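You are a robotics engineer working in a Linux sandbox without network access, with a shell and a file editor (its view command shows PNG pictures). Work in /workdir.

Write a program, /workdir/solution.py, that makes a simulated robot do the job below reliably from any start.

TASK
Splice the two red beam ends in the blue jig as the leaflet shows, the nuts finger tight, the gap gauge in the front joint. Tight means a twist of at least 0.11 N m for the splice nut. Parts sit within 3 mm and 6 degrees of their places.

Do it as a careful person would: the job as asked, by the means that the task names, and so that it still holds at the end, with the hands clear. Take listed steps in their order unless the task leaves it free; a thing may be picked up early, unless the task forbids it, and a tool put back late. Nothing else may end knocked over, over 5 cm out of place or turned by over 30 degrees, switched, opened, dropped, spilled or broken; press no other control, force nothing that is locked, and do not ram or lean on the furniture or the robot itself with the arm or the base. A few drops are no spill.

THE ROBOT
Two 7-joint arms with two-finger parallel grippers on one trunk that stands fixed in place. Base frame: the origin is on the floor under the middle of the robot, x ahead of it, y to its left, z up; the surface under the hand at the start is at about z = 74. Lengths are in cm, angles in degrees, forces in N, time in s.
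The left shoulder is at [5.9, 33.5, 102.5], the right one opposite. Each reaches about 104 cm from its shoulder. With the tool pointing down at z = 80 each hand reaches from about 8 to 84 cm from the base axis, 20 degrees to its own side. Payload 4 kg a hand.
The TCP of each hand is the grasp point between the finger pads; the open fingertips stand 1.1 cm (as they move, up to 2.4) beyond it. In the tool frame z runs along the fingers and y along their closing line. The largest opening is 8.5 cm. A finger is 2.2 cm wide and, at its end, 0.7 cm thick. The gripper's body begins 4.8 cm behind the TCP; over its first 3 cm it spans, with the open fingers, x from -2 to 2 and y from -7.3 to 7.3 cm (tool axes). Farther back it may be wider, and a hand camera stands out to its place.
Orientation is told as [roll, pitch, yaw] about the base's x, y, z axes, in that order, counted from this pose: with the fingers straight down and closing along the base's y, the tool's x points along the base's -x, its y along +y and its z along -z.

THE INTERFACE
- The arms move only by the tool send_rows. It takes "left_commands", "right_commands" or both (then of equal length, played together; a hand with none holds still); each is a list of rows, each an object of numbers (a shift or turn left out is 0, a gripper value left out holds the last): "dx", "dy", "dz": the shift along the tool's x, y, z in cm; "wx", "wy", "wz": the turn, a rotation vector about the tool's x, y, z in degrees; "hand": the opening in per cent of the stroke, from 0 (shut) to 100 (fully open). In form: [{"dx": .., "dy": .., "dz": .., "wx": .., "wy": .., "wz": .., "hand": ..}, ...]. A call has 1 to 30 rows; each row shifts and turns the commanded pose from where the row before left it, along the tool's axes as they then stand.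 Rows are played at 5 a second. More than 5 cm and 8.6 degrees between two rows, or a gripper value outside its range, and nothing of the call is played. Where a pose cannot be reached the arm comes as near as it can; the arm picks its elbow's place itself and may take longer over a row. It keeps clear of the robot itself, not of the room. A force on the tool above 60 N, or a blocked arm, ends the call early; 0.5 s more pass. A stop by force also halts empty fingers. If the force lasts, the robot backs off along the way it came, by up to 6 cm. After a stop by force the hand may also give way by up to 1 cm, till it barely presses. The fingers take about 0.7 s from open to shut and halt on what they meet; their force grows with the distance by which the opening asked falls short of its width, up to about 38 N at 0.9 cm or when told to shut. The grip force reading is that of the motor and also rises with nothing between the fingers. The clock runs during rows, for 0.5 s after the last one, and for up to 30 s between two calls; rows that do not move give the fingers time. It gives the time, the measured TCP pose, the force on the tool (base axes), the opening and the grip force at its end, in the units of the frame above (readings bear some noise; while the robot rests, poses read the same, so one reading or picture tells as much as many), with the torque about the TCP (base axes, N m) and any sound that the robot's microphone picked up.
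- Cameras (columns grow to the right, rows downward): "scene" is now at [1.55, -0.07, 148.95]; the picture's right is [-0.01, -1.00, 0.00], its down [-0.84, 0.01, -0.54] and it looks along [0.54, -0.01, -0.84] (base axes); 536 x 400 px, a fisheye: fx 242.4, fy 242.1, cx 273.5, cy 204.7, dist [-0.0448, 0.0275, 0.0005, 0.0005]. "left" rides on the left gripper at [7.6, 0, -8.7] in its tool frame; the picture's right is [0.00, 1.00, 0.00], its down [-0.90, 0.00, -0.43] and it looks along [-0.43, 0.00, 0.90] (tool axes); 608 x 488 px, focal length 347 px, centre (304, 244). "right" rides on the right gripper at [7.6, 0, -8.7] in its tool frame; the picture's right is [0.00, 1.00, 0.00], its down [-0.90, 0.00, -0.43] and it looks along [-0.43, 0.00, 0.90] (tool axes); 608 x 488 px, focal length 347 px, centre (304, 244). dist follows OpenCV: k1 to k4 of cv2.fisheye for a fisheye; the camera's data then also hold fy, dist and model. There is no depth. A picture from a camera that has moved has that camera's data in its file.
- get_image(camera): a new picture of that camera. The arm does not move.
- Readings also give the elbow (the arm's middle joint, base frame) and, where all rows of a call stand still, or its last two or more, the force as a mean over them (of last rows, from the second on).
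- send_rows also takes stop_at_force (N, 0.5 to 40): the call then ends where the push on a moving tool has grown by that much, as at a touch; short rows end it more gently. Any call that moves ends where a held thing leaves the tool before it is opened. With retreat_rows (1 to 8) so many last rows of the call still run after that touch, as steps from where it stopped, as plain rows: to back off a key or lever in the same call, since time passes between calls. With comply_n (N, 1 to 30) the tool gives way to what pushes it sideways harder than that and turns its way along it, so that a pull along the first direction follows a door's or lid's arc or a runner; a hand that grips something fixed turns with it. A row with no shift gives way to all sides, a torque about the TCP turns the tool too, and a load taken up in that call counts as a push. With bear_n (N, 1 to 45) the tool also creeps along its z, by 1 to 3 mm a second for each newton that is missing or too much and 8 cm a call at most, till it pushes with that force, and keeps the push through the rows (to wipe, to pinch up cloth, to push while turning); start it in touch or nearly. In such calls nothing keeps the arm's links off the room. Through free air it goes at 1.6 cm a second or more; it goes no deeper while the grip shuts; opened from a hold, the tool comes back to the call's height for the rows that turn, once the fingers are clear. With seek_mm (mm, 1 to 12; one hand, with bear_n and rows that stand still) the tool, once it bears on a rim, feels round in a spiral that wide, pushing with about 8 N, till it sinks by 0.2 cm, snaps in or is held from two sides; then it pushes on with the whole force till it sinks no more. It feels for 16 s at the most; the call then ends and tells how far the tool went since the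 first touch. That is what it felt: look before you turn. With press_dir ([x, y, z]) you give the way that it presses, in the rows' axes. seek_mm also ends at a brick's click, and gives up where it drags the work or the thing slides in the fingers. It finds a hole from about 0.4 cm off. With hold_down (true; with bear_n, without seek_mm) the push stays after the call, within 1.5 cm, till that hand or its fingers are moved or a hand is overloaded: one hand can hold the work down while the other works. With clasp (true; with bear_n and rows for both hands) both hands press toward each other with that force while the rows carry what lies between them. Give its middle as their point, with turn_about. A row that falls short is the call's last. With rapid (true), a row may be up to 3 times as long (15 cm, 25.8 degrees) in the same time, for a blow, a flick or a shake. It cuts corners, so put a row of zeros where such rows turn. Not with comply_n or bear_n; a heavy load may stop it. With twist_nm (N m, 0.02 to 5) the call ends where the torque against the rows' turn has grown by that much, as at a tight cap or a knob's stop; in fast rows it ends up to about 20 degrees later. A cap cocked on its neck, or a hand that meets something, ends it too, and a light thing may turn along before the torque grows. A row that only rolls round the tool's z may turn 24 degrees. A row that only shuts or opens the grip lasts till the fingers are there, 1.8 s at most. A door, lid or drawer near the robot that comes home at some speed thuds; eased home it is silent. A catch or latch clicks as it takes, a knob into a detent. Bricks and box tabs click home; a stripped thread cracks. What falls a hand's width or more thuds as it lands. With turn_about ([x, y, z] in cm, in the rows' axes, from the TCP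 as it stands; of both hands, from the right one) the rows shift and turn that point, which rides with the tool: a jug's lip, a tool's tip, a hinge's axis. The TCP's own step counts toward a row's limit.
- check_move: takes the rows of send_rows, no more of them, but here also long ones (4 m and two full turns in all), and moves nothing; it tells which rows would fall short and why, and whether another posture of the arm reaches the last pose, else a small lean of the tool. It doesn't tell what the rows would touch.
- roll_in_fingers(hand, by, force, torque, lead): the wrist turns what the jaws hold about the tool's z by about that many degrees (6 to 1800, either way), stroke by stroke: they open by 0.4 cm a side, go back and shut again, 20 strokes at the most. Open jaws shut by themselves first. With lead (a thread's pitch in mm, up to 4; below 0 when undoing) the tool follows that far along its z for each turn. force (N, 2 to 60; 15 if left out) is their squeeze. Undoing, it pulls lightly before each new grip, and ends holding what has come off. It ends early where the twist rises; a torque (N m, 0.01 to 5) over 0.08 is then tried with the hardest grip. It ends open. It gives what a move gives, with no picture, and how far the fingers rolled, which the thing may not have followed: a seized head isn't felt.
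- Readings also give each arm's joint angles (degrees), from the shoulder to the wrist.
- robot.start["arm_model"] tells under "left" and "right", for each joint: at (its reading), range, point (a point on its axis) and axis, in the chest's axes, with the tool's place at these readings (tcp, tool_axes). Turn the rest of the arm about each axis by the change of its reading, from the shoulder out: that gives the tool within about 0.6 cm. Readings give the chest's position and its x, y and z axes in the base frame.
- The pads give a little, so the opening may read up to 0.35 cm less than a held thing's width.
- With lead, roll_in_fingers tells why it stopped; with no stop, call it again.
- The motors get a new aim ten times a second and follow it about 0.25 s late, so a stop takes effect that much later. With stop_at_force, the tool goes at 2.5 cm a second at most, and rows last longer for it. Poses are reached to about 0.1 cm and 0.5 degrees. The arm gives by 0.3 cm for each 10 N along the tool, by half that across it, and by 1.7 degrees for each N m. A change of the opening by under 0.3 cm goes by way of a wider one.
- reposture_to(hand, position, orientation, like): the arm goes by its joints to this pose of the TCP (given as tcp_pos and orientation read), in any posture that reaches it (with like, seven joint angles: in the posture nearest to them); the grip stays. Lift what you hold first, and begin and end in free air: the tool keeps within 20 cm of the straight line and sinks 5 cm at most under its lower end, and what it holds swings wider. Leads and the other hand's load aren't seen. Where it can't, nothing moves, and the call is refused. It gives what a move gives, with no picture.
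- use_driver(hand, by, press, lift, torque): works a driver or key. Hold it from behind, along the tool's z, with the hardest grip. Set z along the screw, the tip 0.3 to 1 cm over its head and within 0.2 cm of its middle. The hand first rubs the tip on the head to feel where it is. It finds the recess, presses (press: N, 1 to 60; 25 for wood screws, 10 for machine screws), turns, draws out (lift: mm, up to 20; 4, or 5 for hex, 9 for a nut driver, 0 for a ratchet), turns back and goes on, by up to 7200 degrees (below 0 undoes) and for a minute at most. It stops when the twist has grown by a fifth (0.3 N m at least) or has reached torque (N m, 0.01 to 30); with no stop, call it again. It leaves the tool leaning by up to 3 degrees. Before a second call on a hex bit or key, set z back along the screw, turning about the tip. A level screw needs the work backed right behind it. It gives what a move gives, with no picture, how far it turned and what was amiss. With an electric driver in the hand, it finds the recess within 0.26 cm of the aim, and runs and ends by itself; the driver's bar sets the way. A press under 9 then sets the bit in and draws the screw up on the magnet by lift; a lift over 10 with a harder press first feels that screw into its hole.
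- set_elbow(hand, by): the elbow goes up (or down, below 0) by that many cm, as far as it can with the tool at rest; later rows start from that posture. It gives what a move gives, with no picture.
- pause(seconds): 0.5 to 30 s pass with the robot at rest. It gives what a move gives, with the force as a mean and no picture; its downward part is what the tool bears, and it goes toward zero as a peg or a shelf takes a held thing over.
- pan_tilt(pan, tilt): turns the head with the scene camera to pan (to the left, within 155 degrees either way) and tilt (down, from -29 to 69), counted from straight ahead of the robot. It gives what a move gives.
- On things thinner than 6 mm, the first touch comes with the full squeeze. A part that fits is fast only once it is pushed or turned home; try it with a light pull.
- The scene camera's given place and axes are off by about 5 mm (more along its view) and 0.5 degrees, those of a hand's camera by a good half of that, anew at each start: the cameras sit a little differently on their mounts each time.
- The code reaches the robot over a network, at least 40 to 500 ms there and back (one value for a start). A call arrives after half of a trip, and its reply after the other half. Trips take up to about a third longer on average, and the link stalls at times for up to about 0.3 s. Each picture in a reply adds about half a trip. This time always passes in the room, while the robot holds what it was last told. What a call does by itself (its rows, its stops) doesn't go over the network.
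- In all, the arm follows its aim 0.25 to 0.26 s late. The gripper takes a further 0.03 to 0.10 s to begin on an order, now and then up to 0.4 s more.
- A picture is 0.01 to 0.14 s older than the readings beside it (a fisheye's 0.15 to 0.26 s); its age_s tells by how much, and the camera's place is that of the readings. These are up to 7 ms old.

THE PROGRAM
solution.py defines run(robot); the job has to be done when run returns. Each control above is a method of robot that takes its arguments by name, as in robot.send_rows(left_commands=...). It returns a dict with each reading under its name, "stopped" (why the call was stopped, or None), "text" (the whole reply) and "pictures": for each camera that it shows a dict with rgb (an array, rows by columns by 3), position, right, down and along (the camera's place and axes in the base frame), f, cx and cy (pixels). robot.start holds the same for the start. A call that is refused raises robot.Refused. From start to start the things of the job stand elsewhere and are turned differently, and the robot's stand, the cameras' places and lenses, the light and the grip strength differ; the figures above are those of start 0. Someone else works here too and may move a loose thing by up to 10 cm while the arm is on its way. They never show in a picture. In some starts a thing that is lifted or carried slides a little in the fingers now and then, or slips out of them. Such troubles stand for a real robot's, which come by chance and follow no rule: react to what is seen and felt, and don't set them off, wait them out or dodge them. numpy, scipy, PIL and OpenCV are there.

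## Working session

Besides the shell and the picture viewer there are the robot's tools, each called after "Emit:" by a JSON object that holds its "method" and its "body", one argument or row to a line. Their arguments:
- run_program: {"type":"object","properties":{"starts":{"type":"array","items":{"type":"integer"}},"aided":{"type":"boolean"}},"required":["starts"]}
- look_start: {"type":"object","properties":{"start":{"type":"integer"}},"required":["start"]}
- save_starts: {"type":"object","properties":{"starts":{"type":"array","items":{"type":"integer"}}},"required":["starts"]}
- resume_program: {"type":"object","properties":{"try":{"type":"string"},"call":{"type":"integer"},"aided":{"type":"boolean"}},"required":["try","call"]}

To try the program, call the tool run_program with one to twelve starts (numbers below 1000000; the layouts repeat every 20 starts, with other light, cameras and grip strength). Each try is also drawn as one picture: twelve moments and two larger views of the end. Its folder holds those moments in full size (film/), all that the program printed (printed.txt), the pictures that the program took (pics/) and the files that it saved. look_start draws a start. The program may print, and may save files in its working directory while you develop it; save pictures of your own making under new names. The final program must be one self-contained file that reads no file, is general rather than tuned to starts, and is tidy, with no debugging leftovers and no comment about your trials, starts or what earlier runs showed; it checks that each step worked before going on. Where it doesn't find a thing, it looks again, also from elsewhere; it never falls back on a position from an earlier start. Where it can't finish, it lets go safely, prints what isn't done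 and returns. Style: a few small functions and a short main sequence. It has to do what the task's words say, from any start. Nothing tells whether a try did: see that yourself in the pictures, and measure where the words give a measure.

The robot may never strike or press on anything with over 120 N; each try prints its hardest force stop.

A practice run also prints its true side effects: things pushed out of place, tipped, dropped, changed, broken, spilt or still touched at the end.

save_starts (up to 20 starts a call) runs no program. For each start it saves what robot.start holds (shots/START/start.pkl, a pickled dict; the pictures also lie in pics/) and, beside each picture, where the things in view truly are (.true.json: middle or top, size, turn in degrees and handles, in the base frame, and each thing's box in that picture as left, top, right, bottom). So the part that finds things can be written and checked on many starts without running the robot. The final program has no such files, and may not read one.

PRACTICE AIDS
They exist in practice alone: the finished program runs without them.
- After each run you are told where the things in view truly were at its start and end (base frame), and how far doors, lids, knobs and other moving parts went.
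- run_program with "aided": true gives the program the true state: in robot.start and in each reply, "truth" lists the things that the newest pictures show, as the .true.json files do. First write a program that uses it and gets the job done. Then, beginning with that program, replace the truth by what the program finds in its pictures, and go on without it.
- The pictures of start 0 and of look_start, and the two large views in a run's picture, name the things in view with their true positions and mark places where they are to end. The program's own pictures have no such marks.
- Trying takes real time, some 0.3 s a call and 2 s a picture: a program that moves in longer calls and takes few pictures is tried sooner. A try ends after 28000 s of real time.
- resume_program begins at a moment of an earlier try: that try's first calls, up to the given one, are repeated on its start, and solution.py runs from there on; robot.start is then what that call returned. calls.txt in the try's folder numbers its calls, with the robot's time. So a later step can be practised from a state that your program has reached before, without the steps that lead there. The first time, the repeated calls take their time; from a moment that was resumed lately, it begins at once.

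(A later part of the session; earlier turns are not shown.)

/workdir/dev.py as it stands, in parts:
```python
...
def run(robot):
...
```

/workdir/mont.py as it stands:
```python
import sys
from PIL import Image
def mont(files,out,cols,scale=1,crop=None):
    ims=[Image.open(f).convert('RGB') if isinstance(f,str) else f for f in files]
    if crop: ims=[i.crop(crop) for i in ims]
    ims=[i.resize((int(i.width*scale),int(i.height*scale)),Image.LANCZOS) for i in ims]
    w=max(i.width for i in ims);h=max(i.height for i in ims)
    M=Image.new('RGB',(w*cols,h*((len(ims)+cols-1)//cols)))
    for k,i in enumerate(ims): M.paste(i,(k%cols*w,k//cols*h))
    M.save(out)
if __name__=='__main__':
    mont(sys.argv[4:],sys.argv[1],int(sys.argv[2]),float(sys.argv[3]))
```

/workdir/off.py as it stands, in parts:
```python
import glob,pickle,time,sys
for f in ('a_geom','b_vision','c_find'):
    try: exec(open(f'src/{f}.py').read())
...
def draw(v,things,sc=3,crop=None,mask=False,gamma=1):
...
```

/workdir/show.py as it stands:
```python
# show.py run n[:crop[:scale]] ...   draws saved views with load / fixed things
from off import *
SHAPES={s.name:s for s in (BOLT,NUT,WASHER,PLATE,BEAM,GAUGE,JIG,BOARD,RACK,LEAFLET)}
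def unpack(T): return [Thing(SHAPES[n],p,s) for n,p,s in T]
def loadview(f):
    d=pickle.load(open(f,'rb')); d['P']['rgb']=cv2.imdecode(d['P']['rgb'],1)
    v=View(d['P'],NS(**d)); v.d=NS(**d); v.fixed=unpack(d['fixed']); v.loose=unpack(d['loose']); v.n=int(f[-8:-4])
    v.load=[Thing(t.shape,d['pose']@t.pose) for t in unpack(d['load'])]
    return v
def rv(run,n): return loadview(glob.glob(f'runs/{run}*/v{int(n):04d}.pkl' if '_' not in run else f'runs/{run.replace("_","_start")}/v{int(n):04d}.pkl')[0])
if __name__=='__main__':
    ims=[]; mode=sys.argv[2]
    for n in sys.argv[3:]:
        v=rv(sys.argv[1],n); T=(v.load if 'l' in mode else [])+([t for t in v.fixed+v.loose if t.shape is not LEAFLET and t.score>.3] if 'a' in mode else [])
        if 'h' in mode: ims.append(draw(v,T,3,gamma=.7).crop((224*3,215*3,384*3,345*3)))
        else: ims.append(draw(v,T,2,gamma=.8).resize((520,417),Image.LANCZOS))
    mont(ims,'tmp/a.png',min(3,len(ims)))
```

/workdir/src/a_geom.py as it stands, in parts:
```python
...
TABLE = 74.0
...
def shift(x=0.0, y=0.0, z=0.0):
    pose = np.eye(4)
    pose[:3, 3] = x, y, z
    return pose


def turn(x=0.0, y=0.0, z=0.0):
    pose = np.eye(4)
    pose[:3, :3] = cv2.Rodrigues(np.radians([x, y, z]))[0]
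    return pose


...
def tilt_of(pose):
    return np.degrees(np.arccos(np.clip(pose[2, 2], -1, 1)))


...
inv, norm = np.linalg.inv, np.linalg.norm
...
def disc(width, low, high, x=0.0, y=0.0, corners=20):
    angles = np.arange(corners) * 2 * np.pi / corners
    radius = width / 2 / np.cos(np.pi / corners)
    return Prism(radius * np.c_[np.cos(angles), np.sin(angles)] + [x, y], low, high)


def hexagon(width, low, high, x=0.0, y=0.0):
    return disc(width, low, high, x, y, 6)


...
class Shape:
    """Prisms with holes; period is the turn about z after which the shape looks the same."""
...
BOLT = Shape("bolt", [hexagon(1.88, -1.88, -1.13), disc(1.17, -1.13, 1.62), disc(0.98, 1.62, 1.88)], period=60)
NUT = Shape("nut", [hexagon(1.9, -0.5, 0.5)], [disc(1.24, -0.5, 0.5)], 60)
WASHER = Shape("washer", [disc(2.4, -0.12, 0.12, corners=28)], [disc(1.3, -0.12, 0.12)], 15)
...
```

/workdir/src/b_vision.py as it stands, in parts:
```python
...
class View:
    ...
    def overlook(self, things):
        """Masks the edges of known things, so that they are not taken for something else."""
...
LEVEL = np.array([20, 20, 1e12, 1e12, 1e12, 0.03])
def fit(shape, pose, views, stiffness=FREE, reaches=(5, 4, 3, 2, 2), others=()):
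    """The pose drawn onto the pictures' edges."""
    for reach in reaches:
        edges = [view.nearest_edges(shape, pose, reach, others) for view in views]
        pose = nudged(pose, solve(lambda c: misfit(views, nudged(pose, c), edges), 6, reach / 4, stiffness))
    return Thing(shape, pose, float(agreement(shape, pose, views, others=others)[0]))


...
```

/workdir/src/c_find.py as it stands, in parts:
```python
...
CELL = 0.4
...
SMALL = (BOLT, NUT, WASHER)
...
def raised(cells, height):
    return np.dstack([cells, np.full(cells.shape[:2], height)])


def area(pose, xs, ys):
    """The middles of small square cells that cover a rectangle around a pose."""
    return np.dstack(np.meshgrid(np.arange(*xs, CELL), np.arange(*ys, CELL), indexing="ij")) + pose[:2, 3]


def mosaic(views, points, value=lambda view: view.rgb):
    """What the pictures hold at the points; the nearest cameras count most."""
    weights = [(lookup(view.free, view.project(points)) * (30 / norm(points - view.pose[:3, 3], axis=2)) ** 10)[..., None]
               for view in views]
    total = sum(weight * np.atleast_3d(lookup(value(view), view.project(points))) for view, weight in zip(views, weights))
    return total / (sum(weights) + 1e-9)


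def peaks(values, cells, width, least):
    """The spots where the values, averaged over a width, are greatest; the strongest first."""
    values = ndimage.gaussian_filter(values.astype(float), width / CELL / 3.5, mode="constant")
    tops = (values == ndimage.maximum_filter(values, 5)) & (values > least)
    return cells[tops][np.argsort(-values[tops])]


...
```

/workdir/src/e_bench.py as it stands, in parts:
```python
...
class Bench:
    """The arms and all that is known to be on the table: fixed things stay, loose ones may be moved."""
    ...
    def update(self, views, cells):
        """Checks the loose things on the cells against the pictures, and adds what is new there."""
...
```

```bash
cd /workdir; cat runs/010_start0/log.txt | grep -v '^left\|^chest\|^head\|down False' | cut -c1-330
```

```text
[379 642s] found washer [ 55.91 -22.19  74.92] -0.27 0.00 0.61
[382 668s] last look [0.01 0.04 0.  ] 0.01 0.63
[389 679s] down2 False [-0.01 -0.   -0.1 ] [-0.    0.    0.11]
[390 680s] gripped 2.30 [ 0.7 -0.3  1.1] [-0.01  0.08  2.3 ]
[391 681s] lifted 2.30 [-0.3  0.6 -0.2]
[394 685s] in hand [ 0.11 -0.1  -0.13] [-0.69  1.   -0.01] 0.61 2.30
[394 685s]    truth-believed [ 0.05 -0.02  0.04] yaw -0.24 tilt 1
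[399 691s] above [-0.06  0.04  0.08] [-0.2   0.2  -0.13]
[400 691s] in hand [ 0.13 -0.13 -0.18] [ 0.39  2.06 -0.01] 0.53 2.30
[400 691s]    truth-believed [ 0.11 -0.02 -0.01] yaw -0.24 tilt 1
[401 696s] touch False [-0.03 -0.02 -0.49] [0.  0.5 0.1]
[405 700s] placed [-0.03  0.03 -0.3 ] [ 3.38 -4.11  0.1 ] 0.26
[405 700s]    truth-believed [-0.06  0.   -1.63] yaw -0.11 tilt 0
[405 700s] === STATE 9 call 405
[415 713s] found washer [ 48.89 -35.97  75.72] 2.54 0.00 0.68
[418 732s] last look [-0.02  0.01 -0.  ] 0.71 0.60
[425 743s] down2 False [ 0.04  0.06 -0.  ] [-0.3   0.   -0.18]
[426 744s] gripped 2.41 [-0.2  0.3  0.3] [-0.04  0.04  2.3 ]
[427 746s] lifted 2.41 [0.4 0.5 0.2]
[430 750s] in hand [ 0.07 -0.06 -0.13] [-1.71  0.66 -0.03] 0.56 2.35
[430 750s]    truth-believed [-0.01 -0.09  0.03] yaw -3.95 tilt 3
[435 756s] above [ 0.03 -0.02  0.  ] [-0.2   0.3   0.16]
[436 756s] in hand [ 0.12 -0.06 -0.15] [-1.9   0.9  -0.01] 0.56 2.35
[436 756s]    truth-believed [ 0.01 -0.06  0.07] yaw -3.95 tilt 3
[437 761s] touch False [-0.05  0.1  -0.61] [-0.4  0.1 -0.2]
[441 765s] placed [-0.05  0.28 -0.4 ] [ 1.2  -5.52  0.12] 0.02
[441 765s]    truth-believed [-0.07  0.   -1.63] yaw -5.11 tilt 0
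[441 765s] === STATE 10 call 441
[451 777s] found washer [ 55.35 -29.78  74.92] -117.84 0.00 0.66
[454 803s] last look [0.01 0.01 0.  ] 1.65 0.63
[457 809s] down2 False [-0.07  0.03  0.02] [ 0.    0.2  -0.22]
[458 811s] gripped 0.00 [-0.6  0.1  3.8] [ 0.   -0.03  2.51]
[459 812s]   stopped: stopped in row 3 (right hand): the held thing left the tool; the commanded pose is now the measured one
[459 812s] lifted 0.00 [0.  0.1 2.6]
[462 815s] in hand [-0.03 -0.06 -0.12] [1.04 0.19 0.67] -0.06 0.00
[467 821s] above [-0.07  0.01  0.06] [-0.    0.    0.09]
[468 821s] in hand [ 0.19 -0.07  0.1 ] [-2.54  0.66 -1.05] 0.04 0.00
[469 823s] touch True [-0.07  0.01  1.16] [ 0.7 -0.3  0.2]
[470 841s] seek None [0.06 0.01 1.16] [-3.1 -0.5  7.8]
[471 842s] touch True [0.14 0.03 1.17] [-1.   0.9 -0.9]
[475 846s] placed [-0.08  0.06 -0.44] [-6.    2.97 -0.09] -0.01
[475 846s] === STATE 11 call 475
[485 859s] found nut [ 50.87 -41.21  74.5 ] -47.17 0.00 0.51
[485 859s] Traceback (most recent call last):
  File "solution.py", line 1008, in run
    install(b,*STEPS[i]); save(b,i+1)
    ~~~~~~~^^^^^^^^^^^^^
  File "solution.py", line 941, in install
    arm, grip, home = plan_fitting(bench, part, bench.jig @ seat)
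    ^^^^^^^^^^^^^^^
TypeError: cannot unpack non-iterable NoneType object
```

```bash
cd /workdir && sed -i "s/('a_geom','b_vision','c_find')/sorted(f[4:-3] for f in glob.glob('src\/*.py'))/" off.py && cat > t6.py <<'E'
from show import *
import cProfile,pstats
cv2.setNumThreads(1)
def go(run,ns,spot):
    V=[rv(run,n) for n in ns]; b=Bench.__new__(Bench); b.fixed=V[0].fixed; b.loose=V[0].loose
    t=time.time(); b.update(V,area(shift(*spot),(-11,11),(-11,11))); print(time.time()-t,[(x.shape.name,x.pose[:3,3],round(x.score,2)) for x in b.loose if x not in V[0].loose])
cProfile.run("go('009',(102,105,108),(57,-9.9));go('009',(341,344,347),(53,27))",'tmp/p'); pstats.Stats('tmp/p').sort_stats('cumtime').print_stats(22)
E
export OMP_NUM_THREADS=1 OPENBLAS_NUM_THREADS=1; python t6.py | cut -c1-250
```

```text
19.838735580444336 [('bolt', array([56.52, -4.06, 76.83]), 0.52), ('nut', array([ 54.76, -16.43,  74.96]), 0.57), ('bolt', array([57.  , -9.87, 76.83]), 0.41), ('washer', array([ 54.77, -16.45,  74.61]), 0.31), ('washer', array([ 48.89, -20.92,  75.7
26.267470121383667 [('cover plate', array([53.05, 27.05, 76.3 ]), 0.64), ('nut', array([42.83, 20.06, 75.68]), 0.48), ('washer', array([42.82, 30.55, 74.96]), 0.24), ('nut', array([51.03, 19.74, 74.93]), 0.22), ('washer', array([49.08, 30.87, 74.78])
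Tue Dec 22 14:29:39 2026    tmp/p

         14003337 function calls (14003270 primitive calls) in 46.324 seconds

   Ordered by: cumulative time
   List reduced from 400 to 22 due to restriction <22>

   ncalls  tottime  percall  cumtime  percall filename:lineno(function)
        1    0.000    0.000   46.324   46.324 {built-in method builtins.exec}
        1    0.003    0.003   46.324   46.324 <string>:1(<module>)
        2    0.000    0.000   46.321   23.160 /workdir/t6.py:4(go)
        2    0.001    0.000   46.106   23.053 <string>:72(update)
        2    0.000    0.000   45.872   22.936 <string>:179(find_things)
       12    0.000    0.000   45.459    3.788 <string>:184(add)
        2    0.002    0.001   45.459   22.730 <string>:158(gather)
       85    0.041    0.000   45.394    0.534 <string>:51(identify)
     8121    4.802    0.001   29.305    0.004 <string>:129(agreement)
      255    0.067    0.000   28.208    0.111 <string>:175(search)
    36185    0.932    0.000   16.911    0.000 <string>:90(outline)
      773    0.014    0.000   15.919    0.021 <string>:36(refit)
      896    0.045    0.000   13.036    0.015 <string>:167(fit)
   207580   10.052    0.000   10.052    0.000 <string>:60(project)
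    55890    0.753    0.000    9.956    0.000 <string>:143(hides)
    36185    0.615    0.000    9.077    0.000 <string>:147(seen_from)
    12309    1.194    0.000    9.058    0.001 <string>:101(nearest_edges)
    83193    0.403    0.000    8.997    0.000 <string>:135(distance)
   284573    6.858    0.000    8.080    0.000 <string>:85(distance)
    84512    0.076    0.000    5.555    0.000 <string>:30(lookup)
    84512    5.144    0.000    5.144    0.000 {remap}
     1028    0.081    0.000    3.687    0.004 <string>:16(floors)
```

```bash
cd /workdir && cat > t7.py <<'E'
from show import *
import off
cv2.setNumThreads(1)
ims=[]
def go(run,ns,cells,sc):
    V=[rv(run,n) for n in ns]; W=rv('009',102); known=(V[0].fixed if run!='008' else W.fixed)+[t for t in (V[0].loose or W.loose) if t.shape not in SMALL]
    for v in V: v.overlook(known)
    c=mosaic(V,raised(cells,TABLE+1.3),clutter)[...,0]
    P=peaks(c,cells,1,.025); S=[t for t in (V[0].loose or W.loose) if t.shape in SMALL and t.score>.42]
    g=ndimage.gaussian_filter(c,1/CELL/3.5)
    print(' '.join('%d%s'%(1000*g[tuple(np.round((p-cells[0,0])/CELL).astype(int))],''.join(t.shape.name[0] for t in S if norm(t.pose[:2,3]-p)<1.6)) for p in P[:60]))
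    a=np.hstack([mosaic(V,raised(cells,TABLE+1.3))[::-1,::-1],np.dstack([np.clip(c*1500,0,255)]*3)[::-1,::-1]]).astype('uint8')
    ims.append(Image.fromarray(a).resize((a.shape[1]*sc,a.shape[0]*sc)))
ns=sorted(int(f[-8:-4]) for f in glob.glob('runs/008_start0/v*.pkl'))[12:28]
go('008',ns,area(shift(60,0),(-22,28),(-55,55)),3)
go('009',(102,105,108),area(shift(57,-10),(-11,11),(-11,11)),5);go('009',(341,344,347),area(shift(53,27),(-11,11),(-11,11)),5); go('009',(138,141,144),area(shift(42,-23),(-11,11),(-11,11)),5)
mont(ims[1:],'tmp/b.png',3); mont([ims[0],'tmp/b.png'],'tmp/a.png',1)
E
python t7.py
```

```text
304b 303b 299 293b 275b 275 271n 262n 261n 253 246w 243w 240 241 218 219 215w 215 212 212w 212n 210 202 202 199 197 194 189 186 184 182 181 179 174 170 164 160 153 151 147 147 140 139 136 128 121 120 119 116 115 113 109 109 105 104 103 102 100 99 99
356b 285b 210n 179 143w 140 136 130 110 79 74 70 91 65 63 63 53 52 49 48 47 46 45 44 43 41 39 38 48 37 35 33 31 28 26 25 25
137 123 122 117 112 105 104 103 100 95 88 86 84 81 78 77 76 76 70 68 67 60 59 58 55 54 53 53 50 49 49 49 49 48 46 44 43 54 40 39 38 36 34 31 30 29 27
321b 208w 186 185 171 172 162 162 154 149 146 144 142 128 119 113 109 103 98 98 95 90 84 81 77 74 73 73 69 67 59 53 51 43 37 37 36 35 34 33 30
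```

View /workdir/tmp/a.png

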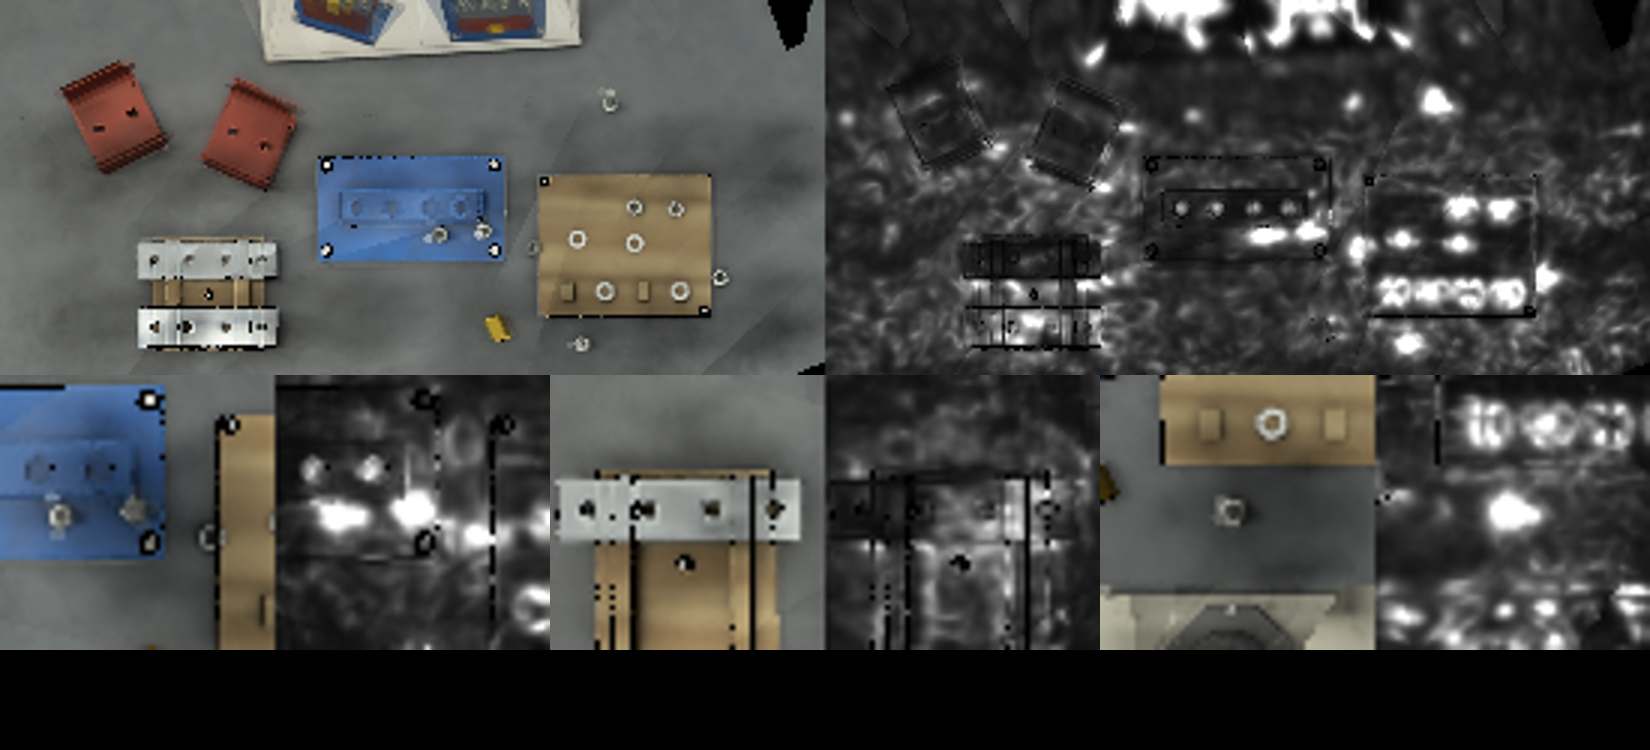

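```bash
cd /workdir && cat > t8.py <<'E'
from show import *
cv2.setNumThreads(1)
cases={BOLT:[('009',(138,141,144,147),(41.87,-22.74,75.88),19),('009',(171,174,177,180),(56.47,-4.03,76.88),2),('009',(206,209,212,215),(74.19,-26.51,75.88),70),('009',(102,105,108,111),(56.95,-9.87,76.88),45)],
 WASHER:[('010',(373,376,379,382),(55.91,-22.19,74.92),0),('010',(409,412,415,418),(48.89,-35.97,75.72),0),('010',(445,448,451,454),(55.35,-29.78,74.92),0)],
 NUT:[('010',(479,482,485),(50.87,-41.21,74.5),-47),('010',(479,482,485),(59.8,-35.45,75.3),22),('010',(445,448,451,454),(60.2,-29.95,75.3),-8)]}
mk={BOLT:(lambda p:Shape('b',[hexagon(p[0],-1.88,p[1]),disc(p[2],p[1],p[3]),disc(p[4],p[3],p[5])],period=60),[1.88,-1.13,1.17,1.62,.98,1.88]),
 WASHER:(lambda p:Shape('w',[disc(p[0],-.12,p[2],corners=28)],[disc(p[1],-.12,p[2])],15),[2.4,1.3,.12]),
 NUT:(lambda p:Shape('n',[hexagon(p[0],-.5,p[2])],[disc(p[1],-.5,p[2])],60),[1.9,1.24,.5])}
ims=[]
for sh,C in cases.items():
    C=[([rv(r,n) for n in ns],shift(*c)@turn(z=y)) for r,ns,c,y in C]
    f,p=mk[sh]; p=np.array(p)
    def sc(p): s=f(p); return np.mean([fit(s,P,V,LEVEL,(3,2,2)).score for V,P in C])
    b=sc(p); print(sh.name,b)
    for it in range(2):
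        for i in range(len(p)):
            for d in (.02,-.02):
                while 1:
                    q=p.copy(); q[i]+=d; s=sc(q)
                    if s>b: b,p=s,q
                    else: break
    print(p,b)
    for V,P in C:
        t=fit(f(p),P,V,LEVEL); u=fit(f(p),t.pose,V); w=fit(f(p),t.pose,V[-1:]); print('  ',(u.pose-t.pose)[:3,3],'%.1f'%tilt_of(u.pose),(w.pose-t.pose)[:3,3])
    ims+=[draw(V[-1],[t],6,40),draw(V[0],[t],6,40)]
mont(ims,'tmp/a.png',3)
E
python t8.py
```

```text
bolt 0.428411851931897
[ 1.86 -1.13  1.09  1.94  1.    1.96] 0.5053485475012672
   [ 0.   -0.    0.03] 0.2 [-0.01  0.03 -0.06]
   [-0.    0.   -0.01] 0.1 [-0.05  0.   -0.08]
   [-0.    0.01 -0.02] 0.2 [ 0.    0.01 -0.02]
   [ 0.   -0.    0.01] 0.6 [0.09 0.08 0.25]
washer 0.597630721894669
[2.36 1.38 0.14] 0.6283644848503315
   [0.   0.01 0.07] 0.4 [-0.    0.08 -0.07]
   [ 0.01 -0.01  0.06] 2.1 [-0.06  0.01 -0.09]
   [ 0.01 -0.03  0.12] 1.3 [-0.    0.04 -0.05]
nut 0.5007440635568158
[1.86 1.28 0.5 ] 0.5160360581238633
   [-0.01  0.    0.02] 1.5 [-0.11  0.02 -0.22]
   [-0.   -0.    0.01] 0.8 [ 0.02  0.11 -0.24]
   [-0.01 -0.01  0.02] 1.0 [ 0.04  0.07 -0.17]
```

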